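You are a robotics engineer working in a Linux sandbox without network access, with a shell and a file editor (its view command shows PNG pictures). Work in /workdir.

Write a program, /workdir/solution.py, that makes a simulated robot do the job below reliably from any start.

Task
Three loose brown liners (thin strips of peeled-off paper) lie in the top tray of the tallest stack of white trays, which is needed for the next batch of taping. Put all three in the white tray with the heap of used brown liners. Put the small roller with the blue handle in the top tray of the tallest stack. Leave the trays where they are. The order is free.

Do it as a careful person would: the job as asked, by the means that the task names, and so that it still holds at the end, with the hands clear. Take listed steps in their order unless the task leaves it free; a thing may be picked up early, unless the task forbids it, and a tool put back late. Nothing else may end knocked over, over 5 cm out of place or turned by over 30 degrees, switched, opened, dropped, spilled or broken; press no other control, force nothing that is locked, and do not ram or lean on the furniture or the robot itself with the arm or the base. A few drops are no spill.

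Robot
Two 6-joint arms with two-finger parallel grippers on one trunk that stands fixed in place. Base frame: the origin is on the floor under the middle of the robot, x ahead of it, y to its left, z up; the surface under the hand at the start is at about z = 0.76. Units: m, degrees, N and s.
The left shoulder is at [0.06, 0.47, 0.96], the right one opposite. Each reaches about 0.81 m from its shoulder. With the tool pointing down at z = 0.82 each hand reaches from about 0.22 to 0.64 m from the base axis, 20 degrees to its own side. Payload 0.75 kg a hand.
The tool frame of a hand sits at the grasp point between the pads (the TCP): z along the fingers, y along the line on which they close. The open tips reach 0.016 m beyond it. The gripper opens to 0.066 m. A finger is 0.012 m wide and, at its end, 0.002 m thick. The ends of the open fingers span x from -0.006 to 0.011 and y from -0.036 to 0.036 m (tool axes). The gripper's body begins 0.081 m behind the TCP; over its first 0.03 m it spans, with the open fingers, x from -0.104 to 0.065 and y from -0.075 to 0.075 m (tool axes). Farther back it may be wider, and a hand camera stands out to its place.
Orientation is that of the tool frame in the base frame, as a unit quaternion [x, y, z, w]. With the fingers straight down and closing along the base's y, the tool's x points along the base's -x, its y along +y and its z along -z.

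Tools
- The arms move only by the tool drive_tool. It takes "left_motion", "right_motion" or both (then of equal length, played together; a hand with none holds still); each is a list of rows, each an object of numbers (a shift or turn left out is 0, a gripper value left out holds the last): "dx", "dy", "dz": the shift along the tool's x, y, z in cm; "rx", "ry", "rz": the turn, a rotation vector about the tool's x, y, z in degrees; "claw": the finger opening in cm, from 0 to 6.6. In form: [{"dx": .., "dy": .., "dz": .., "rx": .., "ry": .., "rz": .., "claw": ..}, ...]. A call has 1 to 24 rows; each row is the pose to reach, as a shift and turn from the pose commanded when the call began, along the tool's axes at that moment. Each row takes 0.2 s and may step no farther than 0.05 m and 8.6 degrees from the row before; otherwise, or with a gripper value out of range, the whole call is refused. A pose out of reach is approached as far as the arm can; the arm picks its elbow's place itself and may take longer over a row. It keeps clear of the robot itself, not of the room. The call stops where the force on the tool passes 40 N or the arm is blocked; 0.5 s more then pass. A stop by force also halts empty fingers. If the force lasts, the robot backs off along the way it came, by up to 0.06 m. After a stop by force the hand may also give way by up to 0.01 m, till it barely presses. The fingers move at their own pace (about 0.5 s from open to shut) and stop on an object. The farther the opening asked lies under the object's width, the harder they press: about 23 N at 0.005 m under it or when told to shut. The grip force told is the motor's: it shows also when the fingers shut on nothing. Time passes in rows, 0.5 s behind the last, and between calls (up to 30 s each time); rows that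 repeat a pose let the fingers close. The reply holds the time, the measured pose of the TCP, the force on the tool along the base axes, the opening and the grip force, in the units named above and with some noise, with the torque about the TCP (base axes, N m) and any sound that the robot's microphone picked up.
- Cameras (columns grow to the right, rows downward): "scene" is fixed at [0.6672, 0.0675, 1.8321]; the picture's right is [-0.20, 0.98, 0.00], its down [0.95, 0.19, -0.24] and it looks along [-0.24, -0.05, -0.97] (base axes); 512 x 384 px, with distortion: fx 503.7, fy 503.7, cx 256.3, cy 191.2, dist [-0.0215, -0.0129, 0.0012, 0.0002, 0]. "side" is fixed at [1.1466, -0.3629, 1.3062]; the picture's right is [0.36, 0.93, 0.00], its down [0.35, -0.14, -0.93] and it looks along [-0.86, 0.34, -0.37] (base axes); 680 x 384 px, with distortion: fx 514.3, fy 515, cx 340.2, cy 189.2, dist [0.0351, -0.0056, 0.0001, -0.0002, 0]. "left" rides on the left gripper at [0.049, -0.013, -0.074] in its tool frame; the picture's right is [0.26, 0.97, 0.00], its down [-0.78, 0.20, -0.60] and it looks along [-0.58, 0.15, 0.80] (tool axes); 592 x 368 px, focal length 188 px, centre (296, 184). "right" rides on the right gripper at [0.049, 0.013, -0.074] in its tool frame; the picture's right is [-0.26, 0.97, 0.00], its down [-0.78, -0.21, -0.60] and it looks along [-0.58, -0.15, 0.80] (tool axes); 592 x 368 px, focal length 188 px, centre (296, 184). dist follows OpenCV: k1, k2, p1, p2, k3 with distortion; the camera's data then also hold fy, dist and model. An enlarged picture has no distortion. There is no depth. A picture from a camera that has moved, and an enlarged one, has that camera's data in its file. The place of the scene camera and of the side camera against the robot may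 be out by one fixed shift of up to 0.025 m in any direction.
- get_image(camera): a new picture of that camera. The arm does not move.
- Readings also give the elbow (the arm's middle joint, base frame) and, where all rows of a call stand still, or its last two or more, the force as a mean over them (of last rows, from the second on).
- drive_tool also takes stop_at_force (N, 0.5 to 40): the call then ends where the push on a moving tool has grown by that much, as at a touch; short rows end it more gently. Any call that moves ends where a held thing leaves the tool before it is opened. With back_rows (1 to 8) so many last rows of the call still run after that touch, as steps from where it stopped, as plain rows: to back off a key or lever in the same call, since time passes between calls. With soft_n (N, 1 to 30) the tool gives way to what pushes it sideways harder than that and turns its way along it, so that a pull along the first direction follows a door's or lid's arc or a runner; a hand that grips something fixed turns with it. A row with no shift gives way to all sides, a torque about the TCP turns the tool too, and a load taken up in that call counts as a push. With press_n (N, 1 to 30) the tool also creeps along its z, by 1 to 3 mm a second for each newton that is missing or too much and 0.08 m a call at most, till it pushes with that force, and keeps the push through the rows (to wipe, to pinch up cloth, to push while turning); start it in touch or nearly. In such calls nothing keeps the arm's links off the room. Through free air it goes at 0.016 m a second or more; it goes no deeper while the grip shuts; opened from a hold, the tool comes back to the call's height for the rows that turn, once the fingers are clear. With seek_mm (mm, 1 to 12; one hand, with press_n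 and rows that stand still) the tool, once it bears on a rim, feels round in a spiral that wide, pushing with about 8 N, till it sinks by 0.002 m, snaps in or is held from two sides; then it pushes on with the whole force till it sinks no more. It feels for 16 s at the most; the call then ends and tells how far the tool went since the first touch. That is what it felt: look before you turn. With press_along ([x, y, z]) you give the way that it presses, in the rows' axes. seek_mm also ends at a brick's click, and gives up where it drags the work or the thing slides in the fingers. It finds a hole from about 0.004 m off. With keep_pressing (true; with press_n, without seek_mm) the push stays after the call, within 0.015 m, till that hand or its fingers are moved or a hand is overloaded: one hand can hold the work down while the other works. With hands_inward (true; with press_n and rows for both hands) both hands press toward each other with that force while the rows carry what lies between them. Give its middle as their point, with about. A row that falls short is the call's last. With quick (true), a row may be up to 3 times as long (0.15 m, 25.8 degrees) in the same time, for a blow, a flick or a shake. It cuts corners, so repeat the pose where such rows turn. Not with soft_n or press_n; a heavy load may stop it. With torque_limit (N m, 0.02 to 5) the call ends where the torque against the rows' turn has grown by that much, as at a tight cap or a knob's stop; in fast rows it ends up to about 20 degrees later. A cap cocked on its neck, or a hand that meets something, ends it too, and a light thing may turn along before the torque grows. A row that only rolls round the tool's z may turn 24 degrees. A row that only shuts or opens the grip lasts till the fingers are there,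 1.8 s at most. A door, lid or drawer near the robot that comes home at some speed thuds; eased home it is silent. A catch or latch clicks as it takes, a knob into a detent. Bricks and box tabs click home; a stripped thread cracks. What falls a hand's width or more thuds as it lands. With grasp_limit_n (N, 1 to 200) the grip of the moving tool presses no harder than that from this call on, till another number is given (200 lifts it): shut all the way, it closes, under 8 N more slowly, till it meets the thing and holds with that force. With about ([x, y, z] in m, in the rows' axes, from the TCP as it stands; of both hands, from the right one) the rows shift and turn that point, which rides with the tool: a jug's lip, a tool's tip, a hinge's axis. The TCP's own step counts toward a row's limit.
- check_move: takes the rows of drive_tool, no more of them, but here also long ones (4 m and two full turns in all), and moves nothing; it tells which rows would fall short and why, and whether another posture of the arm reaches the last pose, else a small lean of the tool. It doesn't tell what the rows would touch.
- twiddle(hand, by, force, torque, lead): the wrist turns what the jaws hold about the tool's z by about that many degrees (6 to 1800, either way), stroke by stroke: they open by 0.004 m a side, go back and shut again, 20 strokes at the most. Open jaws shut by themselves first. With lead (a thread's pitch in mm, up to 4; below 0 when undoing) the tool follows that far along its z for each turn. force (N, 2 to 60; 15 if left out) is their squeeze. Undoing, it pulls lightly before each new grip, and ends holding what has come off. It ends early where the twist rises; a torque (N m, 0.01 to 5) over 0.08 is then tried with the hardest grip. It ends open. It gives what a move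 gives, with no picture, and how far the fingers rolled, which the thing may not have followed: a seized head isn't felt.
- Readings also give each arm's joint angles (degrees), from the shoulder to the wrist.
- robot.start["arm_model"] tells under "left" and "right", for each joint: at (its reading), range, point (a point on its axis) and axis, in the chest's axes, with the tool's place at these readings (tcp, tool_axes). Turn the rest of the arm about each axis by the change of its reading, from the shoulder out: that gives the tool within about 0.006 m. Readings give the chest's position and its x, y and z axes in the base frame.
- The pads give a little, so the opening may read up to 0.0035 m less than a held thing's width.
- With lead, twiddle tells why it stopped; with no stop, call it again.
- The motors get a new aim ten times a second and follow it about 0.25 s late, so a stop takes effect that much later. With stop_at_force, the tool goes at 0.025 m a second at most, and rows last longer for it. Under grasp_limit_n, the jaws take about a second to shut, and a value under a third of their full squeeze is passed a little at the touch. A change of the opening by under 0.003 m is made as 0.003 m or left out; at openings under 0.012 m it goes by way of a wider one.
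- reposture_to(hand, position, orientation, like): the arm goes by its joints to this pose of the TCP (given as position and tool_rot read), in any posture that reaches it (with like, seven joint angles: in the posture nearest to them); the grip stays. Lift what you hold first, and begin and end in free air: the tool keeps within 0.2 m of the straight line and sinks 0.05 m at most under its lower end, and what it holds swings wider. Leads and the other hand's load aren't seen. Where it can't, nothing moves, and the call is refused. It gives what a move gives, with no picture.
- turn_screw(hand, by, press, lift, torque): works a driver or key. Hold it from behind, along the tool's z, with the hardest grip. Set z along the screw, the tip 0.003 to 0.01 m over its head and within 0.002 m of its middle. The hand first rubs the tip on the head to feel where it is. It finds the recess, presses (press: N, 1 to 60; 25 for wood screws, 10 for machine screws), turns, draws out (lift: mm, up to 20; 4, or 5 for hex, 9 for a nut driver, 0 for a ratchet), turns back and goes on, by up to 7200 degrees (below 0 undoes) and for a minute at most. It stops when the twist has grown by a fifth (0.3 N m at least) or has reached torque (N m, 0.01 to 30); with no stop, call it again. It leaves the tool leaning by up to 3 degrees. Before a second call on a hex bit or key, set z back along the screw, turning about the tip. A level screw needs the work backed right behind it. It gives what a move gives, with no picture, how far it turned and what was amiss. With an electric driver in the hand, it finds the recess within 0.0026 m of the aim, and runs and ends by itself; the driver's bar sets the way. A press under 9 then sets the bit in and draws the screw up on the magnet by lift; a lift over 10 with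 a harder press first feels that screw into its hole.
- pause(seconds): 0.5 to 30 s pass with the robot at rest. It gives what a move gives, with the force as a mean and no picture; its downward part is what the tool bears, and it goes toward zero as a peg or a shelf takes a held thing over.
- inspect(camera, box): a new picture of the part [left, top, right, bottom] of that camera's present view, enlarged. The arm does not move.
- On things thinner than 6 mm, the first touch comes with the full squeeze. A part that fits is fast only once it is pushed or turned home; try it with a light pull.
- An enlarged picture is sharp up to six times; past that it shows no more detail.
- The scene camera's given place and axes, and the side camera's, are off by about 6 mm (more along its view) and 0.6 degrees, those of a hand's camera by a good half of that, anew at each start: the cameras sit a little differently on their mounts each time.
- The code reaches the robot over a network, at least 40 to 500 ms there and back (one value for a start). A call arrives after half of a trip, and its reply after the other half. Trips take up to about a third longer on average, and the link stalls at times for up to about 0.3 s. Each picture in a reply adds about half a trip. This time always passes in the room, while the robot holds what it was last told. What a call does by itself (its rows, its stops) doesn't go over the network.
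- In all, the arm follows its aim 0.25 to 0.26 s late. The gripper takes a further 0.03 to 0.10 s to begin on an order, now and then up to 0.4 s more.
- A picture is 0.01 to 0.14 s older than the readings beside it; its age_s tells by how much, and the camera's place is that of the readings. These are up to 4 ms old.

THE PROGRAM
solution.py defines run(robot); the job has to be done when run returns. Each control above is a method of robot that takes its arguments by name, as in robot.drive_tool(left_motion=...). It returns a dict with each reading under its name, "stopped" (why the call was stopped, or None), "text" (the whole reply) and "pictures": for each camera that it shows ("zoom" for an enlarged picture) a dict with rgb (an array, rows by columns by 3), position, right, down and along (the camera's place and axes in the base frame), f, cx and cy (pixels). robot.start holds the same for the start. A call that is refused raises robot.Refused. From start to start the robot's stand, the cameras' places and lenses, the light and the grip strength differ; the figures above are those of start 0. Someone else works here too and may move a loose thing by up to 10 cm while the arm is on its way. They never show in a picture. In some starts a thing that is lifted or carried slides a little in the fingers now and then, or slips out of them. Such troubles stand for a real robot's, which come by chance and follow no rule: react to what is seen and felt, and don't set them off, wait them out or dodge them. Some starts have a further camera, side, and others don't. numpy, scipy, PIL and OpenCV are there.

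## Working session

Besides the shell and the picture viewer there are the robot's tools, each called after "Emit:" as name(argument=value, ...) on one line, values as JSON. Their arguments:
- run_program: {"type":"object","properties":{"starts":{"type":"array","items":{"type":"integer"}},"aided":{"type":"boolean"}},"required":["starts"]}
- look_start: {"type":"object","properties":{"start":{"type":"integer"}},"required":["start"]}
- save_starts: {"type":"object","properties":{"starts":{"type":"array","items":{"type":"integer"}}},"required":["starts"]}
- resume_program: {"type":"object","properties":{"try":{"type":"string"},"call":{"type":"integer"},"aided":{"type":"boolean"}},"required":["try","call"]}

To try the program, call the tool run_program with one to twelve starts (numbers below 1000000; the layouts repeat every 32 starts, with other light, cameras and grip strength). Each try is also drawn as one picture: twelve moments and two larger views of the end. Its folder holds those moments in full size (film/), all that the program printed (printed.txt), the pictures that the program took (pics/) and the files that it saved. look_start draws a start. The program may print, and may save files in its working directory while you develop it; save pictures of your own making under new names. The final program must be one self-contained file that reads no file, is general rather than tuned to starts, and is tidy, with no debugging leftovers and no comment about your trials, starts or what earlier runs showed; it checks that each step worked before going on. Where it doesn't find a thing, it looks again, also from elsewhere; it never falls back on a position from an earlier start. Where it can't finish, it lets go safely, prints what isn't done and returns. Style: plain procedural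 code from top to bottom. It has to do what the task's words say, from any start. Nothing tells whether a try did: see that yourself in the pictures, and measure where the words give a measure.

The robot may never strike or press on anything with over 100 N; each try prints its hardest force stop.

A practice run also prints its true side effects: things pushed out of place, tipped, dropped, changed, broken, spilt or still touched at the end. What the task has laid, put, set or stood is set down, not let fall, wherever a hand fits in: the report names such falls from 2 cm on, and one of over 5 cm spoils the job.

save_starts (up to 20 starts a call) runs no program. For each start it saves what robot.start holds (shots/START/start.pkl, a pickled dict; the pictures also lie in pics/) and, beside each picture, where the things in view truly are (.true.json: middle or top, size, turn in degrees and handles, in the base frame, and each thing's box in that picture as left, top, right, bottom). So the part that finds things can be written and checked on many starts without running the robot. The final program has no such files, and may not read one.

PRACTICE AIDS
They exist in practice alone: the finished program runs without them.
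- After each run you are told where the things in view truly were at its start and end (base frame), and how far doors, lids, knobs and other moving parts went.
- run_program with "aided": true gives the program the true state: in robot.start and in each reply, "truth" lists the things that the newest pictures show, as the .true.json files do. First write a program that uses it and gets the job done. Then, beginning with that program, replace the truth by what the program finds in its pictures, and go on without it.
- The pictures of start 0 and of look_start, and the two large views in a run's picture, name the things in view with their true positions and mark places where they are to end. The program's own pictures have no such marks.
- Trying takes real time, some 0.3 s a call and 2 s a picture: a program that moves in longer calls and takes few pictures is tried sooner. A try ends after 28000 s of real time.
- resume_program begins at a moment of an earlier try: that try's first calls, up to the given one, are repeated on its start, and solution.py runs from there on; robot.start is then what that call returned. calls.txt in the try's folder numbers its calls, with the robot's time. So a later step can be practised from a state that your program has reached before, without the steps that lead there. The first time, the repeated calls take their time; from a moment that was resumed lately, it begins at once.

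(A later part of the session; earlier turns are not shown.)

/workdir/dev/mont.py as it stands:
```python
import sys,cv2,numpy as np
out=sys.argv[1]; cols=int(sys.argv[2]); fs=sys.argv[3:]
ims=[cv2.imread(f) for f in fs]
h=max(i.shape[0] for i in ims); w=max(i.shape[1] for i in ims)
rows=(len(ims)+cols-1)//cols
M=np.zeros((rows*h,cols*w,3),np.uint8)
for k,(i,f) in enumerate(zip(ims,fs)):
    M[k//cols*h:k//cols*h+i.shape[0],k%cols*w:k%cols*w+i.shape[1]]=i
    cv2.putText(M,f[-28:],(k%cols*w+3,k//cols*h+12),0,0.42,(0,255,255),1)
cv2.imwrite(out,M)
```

```bash
cd /workdir && sed -n 280,442p dev/main.py
```

```text
        paper &= (abs(local) > (0.085, 0.025)).any(-1) | masks["deep brown"]
    paper = morph(paper, cv2.MORPH_OPEN, 3)
    patches = [patch for patch in blobs(paper, 19, 50) if (patch & masks["brown"]).sum() > 20 or patch.sum() > 200]
    return [liner_from(xy[morph(patch, cv2.MORPH_CLOSE, 31)], floor) for patch in patches]


def lies_in(tray, thing, slack):
    return bool((abs(in_tray_axes(tray, thing["outline"])) < FLOOR_HALF + slack).all())


def survey(job, stand_off=0):
    """Move the arms out of the view and find the trays, the loose liners and the roller."""
    for hand in SHOULDER:
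        park(job, hand, stand_off)
    job["camera shift"] = np.r_[np.median(job["shifts seen"], 0), np.median(job["shifts felt"] or [0])]
    job["overview"] = scene_picture(job)
    trays, paper, roller = [], [], None
    for tray in find_trays(job["overview"]):
        pic = scene_picture(job, tray)
        closer = fit_tray(pic, tray)
        tray = tray if closer is None else closer
        found = find_roller(pic, tray, TRAY_HALF + 0.06, tray[2] - RIM_HEIGHT, tray[3])
        if found is not None and (abs(in_tray_axes(tray, found["outline"].mean(0))) > TRAY_HALF).any():
            found = None
        roller = roller or found
        trays.append(tray)
        paper.append(find_paper(pic, tray, found))
    heap_sizes = [max([len(patch["points"]) for patch in patches], default=0) for patches in paper]
    if len(trays) < 2 or max(heap_sizes[1:]) < 4000:
        return False
    heap = 1 + int(np.argmax(heap_sizes[1:]))
    if job["trays"] and trays[0][2] < job["trays"][0][2] - 0.06:
        return False
    binned = [patch for patch in paper[heap] if len(patch["points"]) > 4000 or lies_in(trays[heap], patch, 0.02)]
    job.update({"trays": trays, "heap tray": trays[heap], "roller": roller,
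                "heap": np.vstack([patch["points"] for patch in binned]),
                "liners": [patch for patches in paper for patch in patches if not any(patch is b for b in binned)]})
    return True


def match(pic, thing, floor, around, reach):
    """The shift, within reach of the given one, that lays a thing's shape on what a hand picture shows."""
    centre = thing["points"].mean(0)
    cells = np.round((thing["points"] - centre) / 0.001).astype(int)
    size, steps = abs(cells).max(), round(reach / 0.001)
    shape = np.zeros((2 * size + 1, 2 * size + 1), bool)
    shape[tuple((cells + size).T)] = True
    shape = morph(shape, cv2.MORPH_CLOSE, 3).astype(np.float32)
    rgb, _, seen = plan_view(pic, centre + around, [(size + steps) * 0.001] * 2, floor + thing["height"])
    masks = colour_masks(rgb, seen)
    evidence = cv2.GaussianBlur(np.float32(masks[thing["colour"]] - 0.4 * masks["bare"]), (0, 0), 2)
    score = cv2.matchTemplate(evidence, shape, cv2.TM_CCORR).ravel() / shape.sum()
    shifts = grid(*[np.arange(-steps, steps + 1)] * 2) * 0.001
    best = np.argmax(score - np.linalg.norm(shifts, axis=1))
    return around + shifts[best] if score[best] > 0.25 and abs(shifts[best]).max() < reach - 0.0005 else None


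def paper_at_fingertips(job, hand):
    pic = hand_picture(job, hand)
    tcp, axes = tcp_pose(job, hand)
    column, row = np.round(project(pic, tcp + axes @ (0.011, 0, 0.012))).astype(int)
    view = pic["rgb"][:row + 30]
    paper = colour_masks(view, np.ones(view.shape[:2], bool))["paper"]
    return paper[row - 22:row + 22, column - 12:column + 12].sum() > 25


def search_table(job):
    """Look between and around the trays, from above and with the hands' cameras, for a liner or the roller."""
    trays = job["trays"]
    views = [(None, None)]
    for tray in trays[1:]:
        gap = (tray[:2] + trays[0][:2]) / 2
        hand = min(SHOULDER, key=lambda h: np.linalg.norm(SHOULDER[h][:2] - gap))
        views += [(hand, gap + 0.3 * (tray[:2] - gap) + (ahead, 0)) for ahead in (-0.13, 0.0)]
    for hand, place in views:
        if hand is None:
            pic, centre, half = job["overview"], trays[0], (0.2, 0.55)
        else:
            travel(job, hand, np.r_[place, safe_height(job), 0, 0], 6.6)
            pic, centre, half = hand_picture(job, hand), (trays[0][0], place[1]), (0.2, 0.15)
        job["roller"] = job["roller"] or find_roller(pic, centre, half, TABLE_Z)
        rgb, xy, seen = plan_view(pic, centre, half, TABLE_Z + 0.002, yaw=trays[0][3])
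        masks = colour_masks(rgb, seen)
        for patch in blobs(morph(masks["deep brown"], cv2.MORPH_OPEN, 3), 15, 80):
            sight = np.linspace(np.r_[xy[patch].mean(0), TABLE_Z + 0.001], pic["position"], 200)
            outside = all((abs(in_tray_axes(tray, sight[0, :2])) > RIDGE_HALF).any() for tray in trays)
            if outside and patch.sum() < 3500 and (sight[:, 2] > ground(trays, sight[:, :2]) - RIM_HEIGHT).all():
                job["liners"].append(liner_from(xy[morph(patch, cv2.MORPH_CLOSE, 21)], TABLE_Z))
        if job["roller"] and len(job["liners"]) + job["delivered"] >= LINER_COUNT:
            return


# ---------------------------------------------------------------- choosing hand poses

def best_pose(job, hand, poses, costs, opening, shift=(0, 0)):
    """The cheapest of these poses that is in reach and keeps the hand off the trays, with its cost."""
    axes = tool_axes(poses[:, 3], poses[:, 4])
    tcp = poses[:, :3] - tip_offset(axes)
    wrist = tcp + np.r_[shift, 0] - WRIST_TO_TCP * axes[:, :, 2] - SHOULDER[hand]
    stretch, twist = np.linalg.norm(wrist, axis=1), abs(wrap(poses[:, 3] - bearing(wrist)))
    costs = costs + 0.03 * twist + 300 * np.maximum(stretch - 0.56, 0) + 4000 * np.maximum(stretch - EASY_REACH, 0)
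    usable = np.flatnonzero((stretch < FULL_REACH - 0.003) & (np.linalg.norm(wrist[:, :2], axis=1) > 0.24) & (twist < 115))
    usable = usable[np.argsort(costs[usable])[:20000]]
    if not len(usable):
        return None, np.inf
    poses, costs, axes, tcp = poses[usable], costs[usable], axes[usable], tcp[usable]
    body = tcp[:, None] + BODY_POINTS @ axes.transpose(0, 2, 1)
    costs[(body[..., 2] < ground(job["trays"], body[..., :2], 0.025) + 0.01).any(1)] = np.inf
    sweep = grid((-0.006, 0.011), np.linspace(-1, 1, 5) * (opening / 200 + 0.003), [0.016])
    sweep = tcp[:, None] + sweep @ axes.transpose(0, 2, 1)
    for margin, penalty in ((0.0, 60), (0.006, 25)):
        costs += penalty * (ground(job["trays"], sweep[..., :2], margin).max(1) > poses[:, 2] + 0.005)
    best = np.argmin(costs)
    return (poses[best], costs[best]) if np.isfinite(costs[best]) else (None, np.inf)


def plan_liner_grip(job, hand, liner, shift=(0, 0)):
    """A pose with a fingertip on the floor on either side of the strip, as square to it as may be."""
    points = liner["points"]
    centre, axis = points.mean(0), long_axis(points)
    wanted = centre + axis * (0, 0.014, -0.014)[job["misses"] % 3]
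    order = np.argsort((points - centre) @ axis)
    options = grid((0, -0.007, 0.007), np.arange(-180, 180, 5), np.arange(0, 46, 3))
    aside, skew, tilt = options.T
    poses, costs = [], []
    for spot in points[order[np.linspace(0, len(order) - 1, 15).astype(int)]]:
        for _ in range(4):
            spot = points[np.linalg.norm(points - spot, axis=1) < 0.018].mean(0)
        local = points[np.linalg.norm(points - spot, axis=1) < 0.035]
        heading = bearing(long_axis(local) if len(local) > 20 else axis) + skew
        xy = spot + turn(heading)[:, :, 1] * aside[:, None]
        poses.append(np.c_[xy, np.full(len(xy), liner["floor"]), heading, tilt])
        costs.append(1.2 * abs(wrap(skew, 180)) + 0.5 * tilt + 2000 * abs(aside) + 150 * np.linalg.norm(spot - wanted)
                     + 5000 * np.sum((spot - wanted) ** 2))
    return best_pose(job, hand, np.vstack(poses), np.concatenate(costs), LINER_OPENING, shift)


def placings(tray, thing, grip, tilts, clutter):
    """Poses that lay a thing, held by this grip, in a tray; cheap where it is clear of walls and clutter."""
    options = grid(np.arange(-0.13, 0.131, 0.01), np.arange(-0.09, 0.091, 0.01), np.arange(-180, 180, 10))
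    xy, heading = options[:, :2] @ turn(tray[3]).T + tray[:2], options[:, 2] + tray[3]
    held = (thing["outline"] - grip[:2]) @ turn(grip[3])
    held = np.vstack([held * part for part in np.linspace(0, 1, 7)])
    laid = xy[:, None] + held @ turn(heading).transpose(0, 2, 1)
    costs = 60000 * np.maximum(0.045 - wall_clearance(tray, laid).min(1), 0) ** 2
    if len(clutter):
        distance = cKDTree(clutter[::7]).query(laid, distance_upper_bound=0.05)[0]
        costs += 400 * np.maximum(0.04 - distance[:, 0], 0) + 400 * np.maximum(0.025 - distance.min(1), 0)
    poses = [np.c_[xy, np.full(len(xy), tray[2] - RIM_HEIGHT), heading, np.full(len(xy), tilt)] for tilt in tilts]
    return np.vstack(poses), np.tile(costs, len(tilts))


def clutter_besides(job, thing):
    others = [other for other in job["liners"] + [job["roller"]] if other is not None and other is not thing]
    return np.vstack([job["heap"]] + [other["points"] for other in others])


def plan_liner_place(job, hand, liner, grip):
    """Where to lay a liner: in the heap's tray, or on the tall stack where the hand on that side can take it."""
    carrier = heap_hand(job)
    tray = job["heap tray"] if hand == carrier else job["trays"][0]
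    poses, costs = placings(tray, liner, grip, np.unique(np.r_[0, 12, 24, 36, grip[4]]), clutter_besides(job, liner))
    costs += 0.5 * abs(poses[:, 4] - grip[4])
```

```bash
cd /workdir && python dev/mont.py view/a.png 3 shots/8/pics/*scene.png shots/13/pics/*scene.png shots/16/pics/*scene.png shots/18/pics/*scene.png shots/19/pics/*scene.png shots/7/pics/*scene.png
```

```text
(no output)
```

View /workdir/view/a.png

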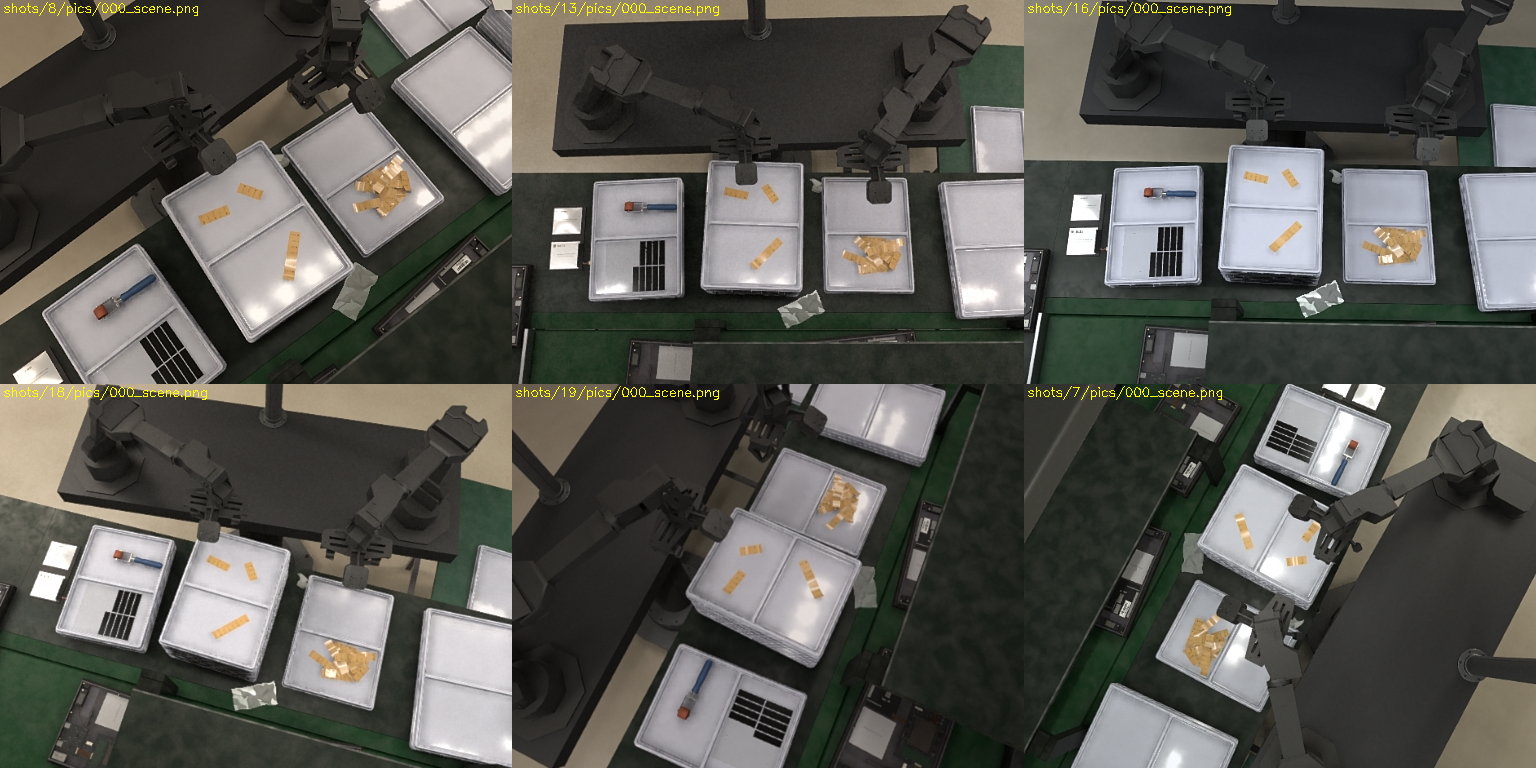

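```bash
cd /workdir && sed -n 262,281p dev/main.py; python - <<'E'
import json,glob
for s in (13,19):
    th={}
    for f in glob.glob(f'shots/{s}/pics/*.true.json'):
        for t in json.load(open(f))['things']:
            th[(t['name'],tuple(t['centre']))]=t
    for (n,c),t in sorted(th.items()):
        if 'liner' in n and c[2]<0.9: continue
        print(s,n,c,t.get('size'),t.get('yaw'))
E
```

```text
                return {"colour": "handle", "points": points, "floor": floor, "height": HANDLE_RADIUS,
                        "middle": middle, "way": way, "outline": outline}
    return None


def liner_from(points, floor):
    return {"colour": "paper", "points": points, "floor": floor, "height": 0.002,
            "outline": cv2.boxPoints(cv2.minAreaRect(np.float32(points * 1000))) / 1000.0}


def find_paper(pic, tray, roller):
    """Each patch of liner paper in a tray or on its rim. A point stands for a square millimetre."""
    floor = tray[2] - RIM_HEIGHT
    rgb, xy, seen = plan_view(pic, tray, RIDGE_HALF, floor + 0.002, yaw=tray[3])
    masks = colour_masks(rgb, seen)
    paper = np.where(wall_clearance(tray, xy) > 0, masks["paper"], masks["deep brown"])
    if roller is not None:
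        local = (xy - roller["outline"].mean(0)) @ turn(bearing(roller["way"]))
        paper &= (abs(local) > (0.085, 0.025)).any(-1) | masks["deep brown"]
    paper = morph(paper, cv2.MORPH_OPEN, 3)
13 battery tray (0.429, -0.021, 0.912) [0.255, 0.34, 0.017] -93.0
13 battery tray (0.43, -0.021, 0.795) [0.255, 0.34, 0.017] -93.0
13 battery tray (0.43, -0.021, 0.847) [0.255, 0.34, 0.017] -94.0
13 battery tray (0.43, -0.021, 0.899) [0.255, 0.34, 0.017] -94.0
13 battery tray (0.431, -0.021, 0.808) [0.255, 0.34, 0.017] -94.0
13 battery tray (0.431, -0.021, 0.834) [0.255, 0.34, 0.017] -94.0
13 battery tray (0.431, -0.021, 0.86) [0.255, 0.34, 0.017] -94.0
13 battery tray (0.431, -0.021, 0.873) [0.255, 0.34, 0.017] -94.0
13 battery tray (0.431, -0.021, 0.886) [0.255, 0.34, 0.017] -94.0
13 battery tray (0.432, -0.021, 0.821) [0.255, 0.34, 0.017] -94.0
13 tape roller (0.35, -0.312, 0.811) [0.14, 0.029, 0.018] -92.0
13 used liner (0.347, -0.066, 0.921) None None
13 used liner (0.35, 0.024, 0.92) None None
13 used liner (0.508, 0.01, 0.921) None None
13 work tray (0.43, -0.021, 0.925) [0.255, 0.34, 0.017] -93.0
19 battery tray (0.469, -0.023, 0.912) [0.255, 0.34, 0.017] -93.0
19 battery tray (0.47, -0.022, 0.847) [0.255, 0.34, 0.017] -93.0
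19 battery tray (0.47, -0.022, 0.899) [0.255, 0.34, 0.017] -93.0
19 battery tray (0.471, -0.023, 0.808) [0.255, 0.34, 0.017] -93.0
19 battery tray (0.471, -0.023, 0.834) [0.255, 0.34, 0.017] -93.0
19 battery tray (0.471, -0.022, 0.86) [0.255, 0.34, 0.017] -93.0
19 battery tray (0.471, -0.022, 0.886) [0.255, 0.34, 0.017] -93.0
19 battery tray (0.472, -0.023, 0.821) [0.255, 0.34, 0.017] -93.0
19 battery tray (0.472, -0.022, 0.873) [0.255, 0.34, 0.017] -93.0
19 piece of clear film (0.324, 0.161, 0.767) None None
19 tape roller (0.392, -0.314, 0.811) [0.14, 0.029, 0.018] -91.0
19 used liner (0.388, -0.068, 0.921) None None
19 used liner (0.39, 0.022, 0.92) None None
19 used liner (0.548, 0.009, 0.921) None None
19 work tray (0.471, -0.023, 0.925) [0.255, 0.34, 0.017] -93.0
```

```bash
cd /workdir && python - <<'E'
s=open('dev/main.py').read()
old=s[s.index("    heap_sizes = [max("):s.index("    binned = [patch")]
new='''    sizes = [max([len(patch["points"]) for patch in patches], default=0) for patches in paper]
    if max(sizes, default=0) < 4000:
        return False
    heap = int(np.argmax(sizes))
    if job["trays"]:
        stacks = [i for i, tray in enumerate(trays) if np.linalg.norm(tray[:3] - job["trays"][0][:3]) < 0.12]
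    else:
        stacks = [i for i, tray in enumerate(trays) if sizes[i] and tray[2] > trays[heap][2] + 0.03]
    if not stacks:
        return False
    stack = trays[stacks[0]]
    others = [np.r_[tray[:2], min(tray[2], stack[2] - 0.04), tray[3]] for tray in trays if tray is not stack]
'''
s=s.replace(old,new)
s=s.replace('''job.update({"trays": trays, "heap tray"''','''job.update({"trays": [stack] + others, "heap tray"''')
s=s.replace('''find the trays, the loose liners and the roller."""''','''find the trays (the tall stack first), the loose liners and the roller."""''')
open('dev/main.py','w').write(s)
E
cat dev/main.py dev/wrap.py > solution.py; python -c "import solution"
```

```text
(no output)
```

Emit:
run_program(starts=[0,13,12])

```text
start 0: the program ran to its end; ended at 333 s after 211 calls; force stops 0; side effects: none; picture: runs/009_start0/film.png
truly, at the start (base frame, m): used liner middle [0.358, 0.003, 0.92], its own corners [[0.373, 0.027, 0.922], [0.33, -0.004, 0.92], [0.343, -0.022, 0.92], [0.386, 0.009, 0.922]], 100% lying open; liner tray middle [0.428, 0.284, 0.768], turned -89.0 degrees; used liner middle [0.517, -0.002, 0.921], its own corners [[0.473, 0.024, 0.919], [0.545, -0.044, 0.926], [0.56, -0.028, 0.926], [0.488, 0.04, 0.919]], 100% lying open; used liner middle [0.36, -0.087, 0.921], its own corners [[0.355, -0.053, 0.92], [0.344, -0.116, 0.924], [0.365, -0.12, 0.924], [0.377, -0.057, 0.92]], 100% lying open; tape roller middle [0.377, -0.332, 0.811], turned -88.0 degrees; work tray middle [0.441, -0.038, 0.925], turned -90.0 degrees; battery tray middle [0.44, -0.038, 0.912], turned -90.0 degrees; battery tray middle [0.441, -0.037, 0.899], turned -90.0 degrees; battery tray middle [0.441, -0.037,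 0.886], turned -90.0 degrees; battery tray middle [0.442, -0.037, 0.873], turned -90.0 degrees; battery tray middle [0.441, -0.037, 0.86], turned -90.0 degrees; battery tray middle [0.441, -0.037, 0.847], turned -91.0 degrees; battery tray middle [0.441, -0.037, 0.834], turned -91.0 degrees; battery tray middle [0.442, -0.037, 0.821], turned -90.0 degrees; battery tray middle [0.441, -0.037, 0.808], turned -91.0 degrees; battery tray middle [0.44, -0.037, 0.795], turned -90.0 degrees
truly, at the end (base frame, m): used liner middle [0.36, 0.345, 0.769], its own corners [[0.346, 0.351, 0.786], [0.382, 0.337, 0.771], [0.382, 0.337, 0.763], [0.354, 0.362, 0.769]], 53% lying open; liner tray middle [0.427, 0.285, 0.768], turned -89.0 degrees; used liner middle [0.362, 0.257, 0.774], its own corners [[0.362, 0.3, 0.783], [0.378, 0.227, 0.793], [0.387, 0.225, 0.773], [0.371, 0.296, 0.763]], 48% lying open; used liner middle [0.324, 0.311, 0.769], its own corners [[0.31, 0.337, 0.765], [0.332, 0.3, 0.782], [0.343, 0.297, 0.767], [0.32, 0.338, 0.763]], 37% lying open; tape roller middle [0.342, -0.044, 0.932], turned 92.0 degrees; work tray middle [0.437, -0.038, 0.925], turned -91.0 degrees; large tray middle [0.459, 0.655, 0.795], turned -86.0 degrees; large battery tray middle [0.458, 0.656, 0.781], turned -86.0 degrees; large battery tray middle [0.457, 0.656, 0.768], turned -86.0 degrees; swollen battery pack middle [0.463, -0.58, 0.765], turned 4.0 degrees; plain battery pack middle [0.318, 0.96, 0.857], turned -90.0 degrees; left tray middle [0.426, 0.948, 0.859], turned -90.0 degrees; backing paper middle [0.322, 0.997, 0.862], its own corners [[0.359, 1.171, 0.815], [0.185, 0.869, 0.834], [0.28, 0.808, 0.869], [0.465, 1.113, 0.834]], 98% lying open; battery tray middle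 [0.426, 0.948, 0.846], turned -90.0 degrees; laid tape strip middle [0.513, -0.537, 0.766], turned 4.0 degrees; battery tray middle [0.425, 0.948, 0.833], turned -90.0 degrees
truly, parts that move: roller wheel turns from 0 (shut) to 360 (open) degrees: -0 at the start, -0 to 818.6 on the way, 813.2 at the end; left margin of the part-used tape sheet turns from 0 (shut) to 90 (open) degrees: -0 at the start, -0 to -0 on the way, -0 at the end

start 13: the program ran to its end; ended at 371 s after 225 calls; force stops 0; side effects: none; picture: runs/009_start13/film.png
truly, at the start (base frame, m): used liner middle [0.35, 0.024, 0.92], its own corners [[0.366, 0.047, 0.922], [0.321, 0.019, 0.92], [0.333, 0.0, 0.92], [0.378, 0.028, 0.922]], 100% lying open; liner tray middle [0.435, 0.301, 0.768], turned -92.0 degrees; used liner middle [0.508, 0.01, 0.921], its own corners [[0.466, 0.038, 0.919], [0.534, -0.034, 0.926], [0.55, -0.018, 0.926], [0.482, 0.053, 0.919]], 100% lying open; used liner middle [0.347, -0.066, 0.921], its own corners [[0.344, -0.032, 0.92], [0.329, -0.094, 0.924], [0.35, -0.099, 0.924], [0.365, -0.038, 0.92]], 100% lying open; tape roller middle [0.35, -0.312, 0.811], turned -92.0 degrees; work tray middle [0.43, -0.021, 0.925], turned -93.0 degrees; battery tray middle [0.429, -0.021, 0.912], turned -93.0 degrees; battery tray middle [0.43, -0.021, 0.899], turned -94.0 degrees; battery tray middle [0.431, -0.021, 0.886], turned -94.0 degrees; battery tray middle [0.431, -0.021, 0.873], turned -94.0 degrees; battery tray middle [0.431, -0.021, 0.86], turned -94.0 degrees; battery tray middle [0.43, -0.021, 0.847], turned -94.0 degrees; battery tray middle [0.431, -0.021, 0.834], turned -94.0 degrees; battery tray middle [0.432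, -0.021, 0.821], turned -94.0 degrees; battery tray middle [0.431, -0.021, 0.808], turned -94.0 degrees; battery tray middle [0.43, -0.021, 0.795], turned -93.0 degrees
truly, at the end (base frame, m): used liner middle [0.363, 0.265, 0.767], its own corners [[0.341, 0.28, 0.764], [0.378, 0.242, 0.763], [0.387, 0.251, 0.764], [0.348, 0.287, 0.764]], 58% lying open; liner tray middle [0.434, 0.301, 0.768], turned -92.0 degrees; used liner middle [0.372, 0.306, 0.77], its own corners [[0.377, 0.258, 0.768], [0.386, 0.352, 0.764], [0.364, 0.355, 0.764], [0.366, 0.258, 0.774]], 77% lying open; used liner middle [0.31, 0.334, 0.77], its own corners [[0.316, 0.366, 0.771], [0.322, 0.311, 0.763], [0.301, 0.306, 0.763], [0.3, 0.364, 0.77]], 91% lying open; tape roller middle [0.339, -0.004, 0.928], turned -92.0 degrees; work tray middle [0.434, -0.023, 0.925], turned -93.0 degrees; swollen battery pack middle [0.423, -0.564, 0.765], turned 0.0 degrees; large tray middle [0.486, 0.669, 0.795], turned -89.0 degrees; large battery tray middle [0.485, 0.67, 0.781], turned -89.0 degrees; large battery tray middle [0.484, 0.67, 0.768], turned -89.0 degrees; laid tape strip middle [0.475, -0.524, 0.766], turned 0.0 degrees; lead of pack b one one one middle [0.497, -0.501, 0.762], turned to -0.0 degrees (shut 0.0, open 90.0); side tray middle [0.149, 0.847, 0.698], turned -5.0 degrees; finished tray middle [0.434, -0.355, 0.807], turned -89.0 degrees
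truly, parts that move: roller wheel turns from 0 (shut) to 360 (open) degrees: -0 at the start, -0 to 3.9 on the way, 2 at the end; lead of pack b one zero two turns from 0 (shut) to 90 (open) degrees: -0.8 at the start, -0.8 to -0.8 on the way, -0.8 at the end; lead of pack b one one one turns from 0 (shut) to 90 (open) degrees: -0 at the start, -0 to -0 on the way, -0 at the end; left margin of the part-used tape sheet turns from 0 (shut) to 90 (open) degrees: -0 at the start, -0 to -0 on the way, -0 at the end

start 12: the program ran to its end; ended at 506 s after 271 calls; force stops 0; side effects: none; picture: runs/009_start12/film.png
truly, at the start (base frame, m): used liner middle [0.464, 0.012, 0.92], its own corners [[0.478, 0.036, 0.922], [0.436, 0.005, 0.92], [0.449, -0.013, 0.92], [0.491, 0.018, 0.922]], 100% lying open; liner tray middle [0.529, 0.294, 0.768], turned -88.0 degrees; used liner middle [0.623, 0.009, 0.921], its own corners [[0.579, 0.035, 0.919], [0.652, -0.032, 0.926], [0.666, -0.016, 0.926], [0.593, 0.051, 0.919]], 100% lying open; used liner middle [0.467, -0.078, 0.921], its own corners [[0.462, -0.045, 0.92], [0.451, -0.107, 0.924], [0.473, -0.111, 0.924], [0.483, -0.048, 0.92]], 100% lying open; tape roller middle [0.488, -0.323, 0.811], turned -88.0 degrees; work tray middle [0.547, -0.027, 0.925], turned -89.0 degrees; battery tray middle [0.546, -0.027, 0.912], turned -89.0 degrees; battery tray middle [0.547, -0.027, 0.899], turned -89.0 degrees; battery tray middle [0.548, -0.027, 0.886], turned -90.0 degrees; battery tray middle [0.548, -0.027, 0.873], turned -90.0 degrees; battery tray middle [0.548, -0.027, 0.86], turned -90.0 degrees; battery tray middle [0.547, -0.027, 0.847], turned -90.0 degrees; piece of clear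 film middle [0.389, 0.146, 0.767], its own corners [[0.373, 0.125, 0.763], [0.405, 0.133, 0.761], [0.406, 0.16, 0.76], [0.393, 0.147, 0.761]], 56% lying open; battery tray middle [0.548, -0.027, 0.834], turned -90.0 degrees; battery tray middle [0.549, -0.027, 0.821], turned -89.0 degrees; battery tray middle [0.548, -0.027, 0.808], turned -90.0 degrees
truly, at the end (base frame, m): used liner middle [0.435, 0.348, 0.769], its own corners [[0.447, 0.365, 0.78], [0.41, 0.342, 0.767], [0.413, 0.335, 0.766], [0.46, 0.35, 0.774]], 62% lying open; liner tray middle [0.529, 0.295, 0.768], turned -88.0 degrees; used liner middle [0.443, 0.265, 0.773], its own corners [[0.415, 0.284, 0.79], [0.456, 0.237, 0.778], [0.464, 0.254, 0.77], [0.419, 0.292, 0.785]], 49% lying open; used liner middle [0.468, 0.303, 0.771], its own corners [[0.461, 0.331, 0.77], [0.464, 0.284, 0.789], [0.484, 0.293, 0.785], [0.471, 0.327, 0.763]], 58% lying open; tape roller middle [0.438, -0.013, 0.928], turned -96.0 degrees; work tray middle [0.546, -0.027, 0.925], turned -89.0 degrees; large tray middle [0.554, 0.665, 0.795], turned -85.0 degrees; plain battery pack middle [0.408, 0.968, 0.857], turned -89.0 degrees; side tray middle [0.205, 0.819, 0.698], turned -1.0 degrees; large battery tray middle [0.553, 0.666, 0.781], turned -85.0 degrees; large battery tray middle [0.552, 0.666, 0.768], turned -85.0 degrees; backing paper middle [0.411, 1.005, 0.862], its own corners [[0.446, 1.179, 0.815], [0.277, 0.875, 0.834], [0.373, 0.815, 0.869], [0.552, 1.124, 0.834]], 98% lying open; left tray middle [0.516, 0.957, 0.859], turned -89.0 degrees
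truly, parts that move: roller wheel turns from 0 (shut) to 360 (open) degrees: -0 at the start, -9.9 to 0.3 on the way, -9.4 at the end; left margin of the part-used tape sheet turns from 0 (shut) to 90 (open) degrees: -0 at the start, -0 to -0 on the way, -0 at the end
```

View /workdir/runs/009_start0/film.png

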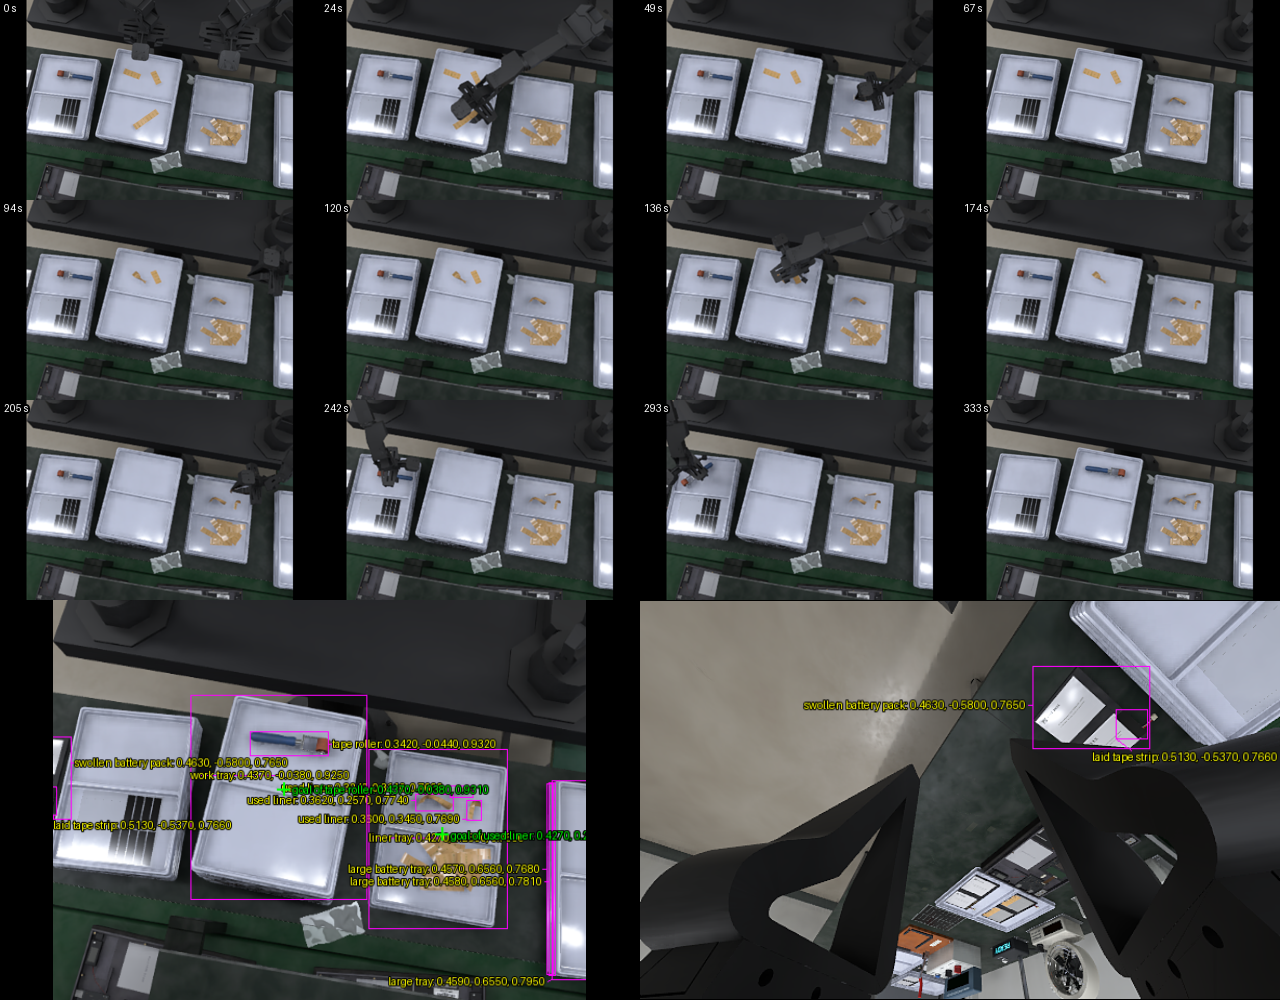

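```bash
cd /workdir && cp dev/main.py dev/main_v1.py; cat runs/009_start0/printed.txt; grep -v "plan_liner_grip\|plan_roller" runs/009_start0/out.txt | cut -c1-420
```

```text
7 survey ( 0) -> True t 10.8 shift [0. 0. 0.] trays ([ 0.452 -0.048 0.94 0.339] [ 0.478 -0.375 0.823 5.198] [0.435 0.271 0.787 1.789]) liners (<paper [ 0.369 -0.008] z0.925 n1348> <paper [ 0.372 -0.097] z0.925 n1658> <paper [ 0.526 -0.011] z0.925 n2470>) roller <handle [ 0.391 -0.311] z0.808 n1409> heap 14063 deliv 0
11 match ( <paper [ 0.526 -0.011] z0.925 n2470> 0.9249 [0. 0.] 0.0500) -> [-0.012 0.006] 
13 match ( <paper [ 0.526 -0.011] z0.925 n2470> 0.9249 [-0.012 0.006] 0.0300) -> [-0.013 0.008] 
17 touch_down ( left) -> 0.9204 tip [ 0.517 -0.007  0.92 ] gap 0.0421 0.0 F [3.9, -4.8, 7.6]
18 match ( <paper [ 0.526 -0.011] z0.925 n2470> 0.9204 [-0.013 0.008] 0.0350) -> [-0.003 0. ] 
18 straddle ( left <paper [ 0.526 -0.011] z0.925 n2470>  4.2000) -> [ 0.526 -0.011 0.925 -42.811 33. ] 
18 plan_liner_place ( left <paper [ 0.526 -0.011] z0.925 n2470> [ 0.526 -0.011 0.925 -42.811 33. ]) -> [ 0.355 0.259 0.772 -68.211 33. ] 
19 set_fingers ( left 0.4500) -> True tip [ 0.523 -0.001  0.92 ] gap 0.0051 2.6 F [12.9, -10.2, 11.2]
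20 STOP stopped in row 6 (left hand): the held thing left the tool; the commanded pose is now the measured one
22 paper_at_fingertips ( left) -> True 
31 touch_down ( left 2) -> 0.7614 tip [0.355 0.259 0.761] gap 0.0043 0.3 F [0.9, 0.5, 5.6]
32 paper_at_fingertips ( left) -> True 
35 ease_up ( left 0.0020) -> None tip [0.351 0.261 0.763] gap 0.0043 0.0 F [10.0, -3.1, -10.5]
36 set_fingers ( left 4.2000) -> True tip [0.351 0.262 0.764] gap 0.0421 0.1 F [12.0, -4.9, -8.9]
37 fetch_liner () -> True 
43 survey ( 0) -> True t 66.5 shift [-0.002  0.    -0.004] trays ([ 0.447 -0.049 0.935 0.421] [ 0.477 -0.373 0.82 5.004] [0.433 0.272 0.781 1.751]) liners (<paper [ 0.366 -0.009] z0.920 n1353> <paper [ 0.369 -0.098] z0.920 n1666>) roller <handle [ 0.39 -0.31] z0.805 n1391> heap 15202 deliv 0
47 match ( <paper [ 0.369 -0.098] z0.920 n1666> 0.9197 [0. 0.] 0.0500) -> [-0.008 0.005] 
49 match ( <paper [ 0.369 -0.098] z0.920 n1666> 0.9197 [-0.008 0.005] 0.0300) -> [-0.009 0.009] 
52 touch_down ( left) -> 0.9210 tip [ 0.363 -0.087  0.921] gap 0.0421 0.0 F [0.4, 0.1, 5.8]
53 match ( <paper [ 0.369 -0.098] z0.920 n1666> 0.9210 [-0.009 0.009] 0.0350) -> [-0.01 0.009] 
53 straddle ( left <paper [ 0.369 -0.098] z0.920 n1666>  4.2000) -> [ 0.37 -0.093 0.92 -100.342 36. ] 
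53 plan_liner_place ( left <paper [ 0.369 -0.098] z0.920 n1666> [ 0.37 -0.093 0.92 -100.342 36. ]) -> [ 0.332 0.308 0.766 -88.249 36. ] 
54 set_fingers ( left 0.4500) -> True tip [ 0.363 -0.088  0.921] gap 0.0051 0.1 F [3.1, -4.0, 7.0]
56 paper_at_fingertips ( left) -> True 
65 touch_down ( left 2) -> 0.7602 tip [0.333 0.306 0.76 ] gap 0.0041 0.1 F [1.3, 1.1, 6.5]
66 paper_at_fingertips ( left) -> False 
69 ease_up ( left 0.0020) -> None tip [0.329 0.308 0.763] gap 0.0046 0.0 F [11.7, -1.2, -10.4]
70 set_fingers ( left 4.2000) -> True tip [0.327 0.307 0.764] gap 0.0416 0.1 F [8.2, 0.1, -8.3]
71 fetch_liner () -> False 
77 survey ( 0) -> True t 120.4 shift [-0.003  0.    -0.004] trays ([ 0.445 -0.048 0.935 0.186] [ 0.475 -0.373 0.821 5.005] [0.432 0.271 0.784 1.812]) liners (<paper [ 0.364 -0.008] z0.920 n1351> <paper [ 0.375 -0.071] z0.920 n1011>) roller <handle [ 0.388 -0.31 ] z0.806 n1397> heap 15107 deliv 1
81 match ( <paper [ 0.364 -0.008] z0.920 n1351> 0.9200 [0. 0.] 0.0500) -> [-0.003 0.006] 
83 match ( <paper [ 0.364 -0.008] z0.920 n1351> 0.9200 [-0.003 0.006] 0.0300) -> [-0.005 0.008] 
86 touch_down ( left) -> 0.9189 tip [ 0.351 -0.008  0.919] gap 0.041 0.0 F [4.9, -6.6, 5.8]
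87 match ( <paper [ 0.364 -0.008] z0.920 n1351> 0.9189 [-0.005 0.008] 0.0350) -> [-0.005 0.009] 
87 straddle ( left <paper [ 0.364 -0.008] z0.920 n1351>  4.2000) -> [ 0.355 -0.014 0.92 -143.772 6. ] 
87 plan_liner_place ( left <paper [ 0.364 -0.008] z0.920 n1351> [ 0.355 -0.014 0.92 -143.772 6. ]) -> [0.37 0.329 0.769 1.812 6. ] 
88 set_fingers ( left 0.3000) -> True tip [ 0.352 -0.008  0.918] gap 0.0024 0.1 F [13.4, -20.5, 7.0]
90 paper_at_fingertips ( left) -> True 
99 touch_down ( left 2) -> 0.7632 tip [0.371 0.329 0.763] gap 0.0024 0.0 F [2.1, -0.9, 10.7]
100 paper_at_fingertips ( left) -> True 
104 ease_up ( left 0.0020) -> None tip [0.366 0.332 0.767] gap 0.0024 0.3 F [9.8, -6.6, -9.7]
105 set_fingers ( left 4.2000) -> True tip [0.365 0.333 0.767] gap 0.0424 0.0 F [12.1, -6.4, -7.4]
106 fetch_liner () -> True 
112 survey ( 0) -> True t 173.9 shift [-0.006  0.005 -0.004] trays ([ 0.443 -0.044 0.934 0.252] [ 0.472 -0.369 0.819 5.037] [0.429 0.276 0.783 1.796]) liners (<paper [ 0.373 -0.067] z0.919 n1008>) roller <handle [ 0.385 -0.306] z0.804 n1406> heap 15887 deliv 1
116 match ( <paper [ 0.373 -0.067] z0.919 n1008> 0.9194 [0. 0.] 0.0500) -> [-0.004 -0.003] 
119 match ( <paper [ 0.373 -0.067] z0.919 n1008> 0.9194 [-0.004 -0.003] 0.0300) -> [-0.007 -0.006] 
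122 touch_down ( left) -> 0.9199 tip [ 0.366 -0.075  0.92 ] gap 0.0418 0.0 F [2.5, -0.2, 5.8]
123 match ( <paper [ 0.373 -0.067] z0.919 n1008> 0.9199 [-0.007 -0.006] 0.0350) -> [-0.01 -0.01] 
123 straddle ( left <paper [ 0.373 -0.067] z0.919 n1008>  4.2000) -> [ 0.372 -0.069 0.919 -118.977 36. ] 
123 plan_liner_place ( left <paper [ 0.373 -0.067] z0.919 n1008> [ 0.372 -0.069 0.919 -118.977 36. ]) -> [ 0.328 0.302 0.768 -78.204 36. ] 
124 set_fingers ( left 0.4500) -> True tip [ 0.366 -0.075  0.92 ] gap 0.0046 1.7 F [2.0, -1.5, 3.0]
125 STOP stopped in row 1 (left hand): the held thing left the tool; the commanded pose is now the measured one
127 paper_at_fingertips ( left) -> True 
136 touch_down ( left 2) -> 0.7603 tip [0.326 0.303 0.76 ] gap 0.0043 0.5 F [1.5, 1.7, 8.5]
137 paper_at_fingertips ( left) -> True 
140 ease_up ( left 0.0020) -> None tip [0.323 0.304 0.762] gap 0.0043 0.4 F [10.6, -3.2, -11.6]
141 set_fingers ( left 4.2000) -> True tip [0.323 0.304 0.764] gap 0.0424 0.0 F [10.6, -2.2, -9.0]
142 fetch_liner () -> True 
148 survey ( 0) -> True t 229.6 shift [-0.008  0.    -0.004] trays ([ 0.44 -0.048 0.935 0.08 ] [ 0.47 -0.373 0.82 4.999] [0.426 0.272 0.781 1.752]) liners () roller <handle [ 0.383 -0.31 ] z0.805 n1403> heap 16597 deliv 2
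151 match ( <handle [ 0.383 -0.31 ] z0.805 n1403> 0.8051 [0. 0.] 0.0500) -> [-0.004 0.012] 
153 match ( <handle [ 0.383 -0.31 ] z0.805 n1403> 0.8051 [-0.004 0.012] 0.0300) -> [-0.006 0.009] 
159 touch_down ( right) -> 0.8025 tip [ 0.378 -0.323  0.802] gap 0.0459 0.0 F [3.1, 2.7, 6.5]
160 match ( <handle [ 0.383 -0.31 ] z0.805 n1403> 0.8025 [-0.006 0.009] 0.0350) -> [-0.006 0.009] 
160 straddle ( right <handle [ 0.383 -0.31 ] z0.805 n1403>  4.6000) -> [ 0.384 -0.334 0.805 92.309 0. ] 
164 ease_up ( right 0.0010) -> None tip [ 0.371 -0.326  0.806] gap 0.0459 0.0 F [2.6, 1.0, -9.2]
165 set_fingers ( right 0.0000) -> True tip [ 0.371 -0.326  0.806] gap 0.0154 22.9 F [2.4, 2.0, -2.1]
167 STOP stopped in row 9 (right hand): the held thing left the tool; the commanded pose is now the measured one
167 SOUND ['heard: thud']
170 set_fingers ( right 4.6000) -> True tip [ 0.34  -0.037  0.974] gap 0.0459 0.0 F [0.9, -0.1, -1.2]
171 fetch_roller () -> False 
177 survey ( 0) -> True t 277.7 shift [-0.008  0.    -0.004] trays ([ 0.439 -0.048 0.934 0.047] [ 0.469 -0.373 0.82 5.471] [0.426 0.272 0.782 1.788]) liners () roller <handle [ 0.364 -0.396] z0.805 n1516> heap 16603 deliv 3
181 match ( <handle [ 0.364 -0.396] z0.805 n1516> 0.8049 [0. 0.] 0.0500) -> [-0.007 0.017] 
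183 match ( <handle [ 0.364 -0.396] z0.805 n1516> 0.8049 [-0.007 0.017] 0.0300) -> [-0.01 0.013] 
189 touch_down ( right) -> 0.8033 tip [ 0.371 -0.397  0.803] gap 0.0456 0.1 F [3.0, -0.6, 9.8]
190 match ( <handle [ 0.364 -0.396] z0.805 n1516> 0.8033 [-0.01 0.013] 0.0350) -> [-0.009 0.009] 
190 straddle ( right <handle [ 0.364 -0.396] z0.805 n1516>  4.6000) -> [ 0.382 -0.411 0.805 -41.5 0. ] 
194 ease_up ( right 0.0010) -> None tip [ 0.364 -0.399  0.807] gap 0.0459 0.1 F [-0.3, 1.4, -9.0]
195 set_fingers ( right 0.0000) -> True tip [ 0.363 -0.399  0.808] gap 0.0167 22.9 F [-2.0, 0.9, -4.1]
202 touch_down ( right 3) -> 0.9237 tip [ 0.34  -0.057  0.924] gap 0.0167 23.3 F [2.7, 4.0, 8.8]
203 set_fingers ( right 4.6000) -> True tip [ 0.341 -0.058  0.923] gap 0.0456 0.1 F [1.2, 0.8, 4.2]
204 fetch_roller () -> True 
211 survey ( 0) -> True t 330.9 shift [-0.008  0.    -0.004] trays ([ 0.439 -0.048 0.934 0.004] [ 0.467 -0.376 0.817 5.57 ] [0.426 0.272 0.781 1.772]) liners () roller <handle [ 0.346 -0.083] z0.919 n1411> heap 16652 deliv 3
```

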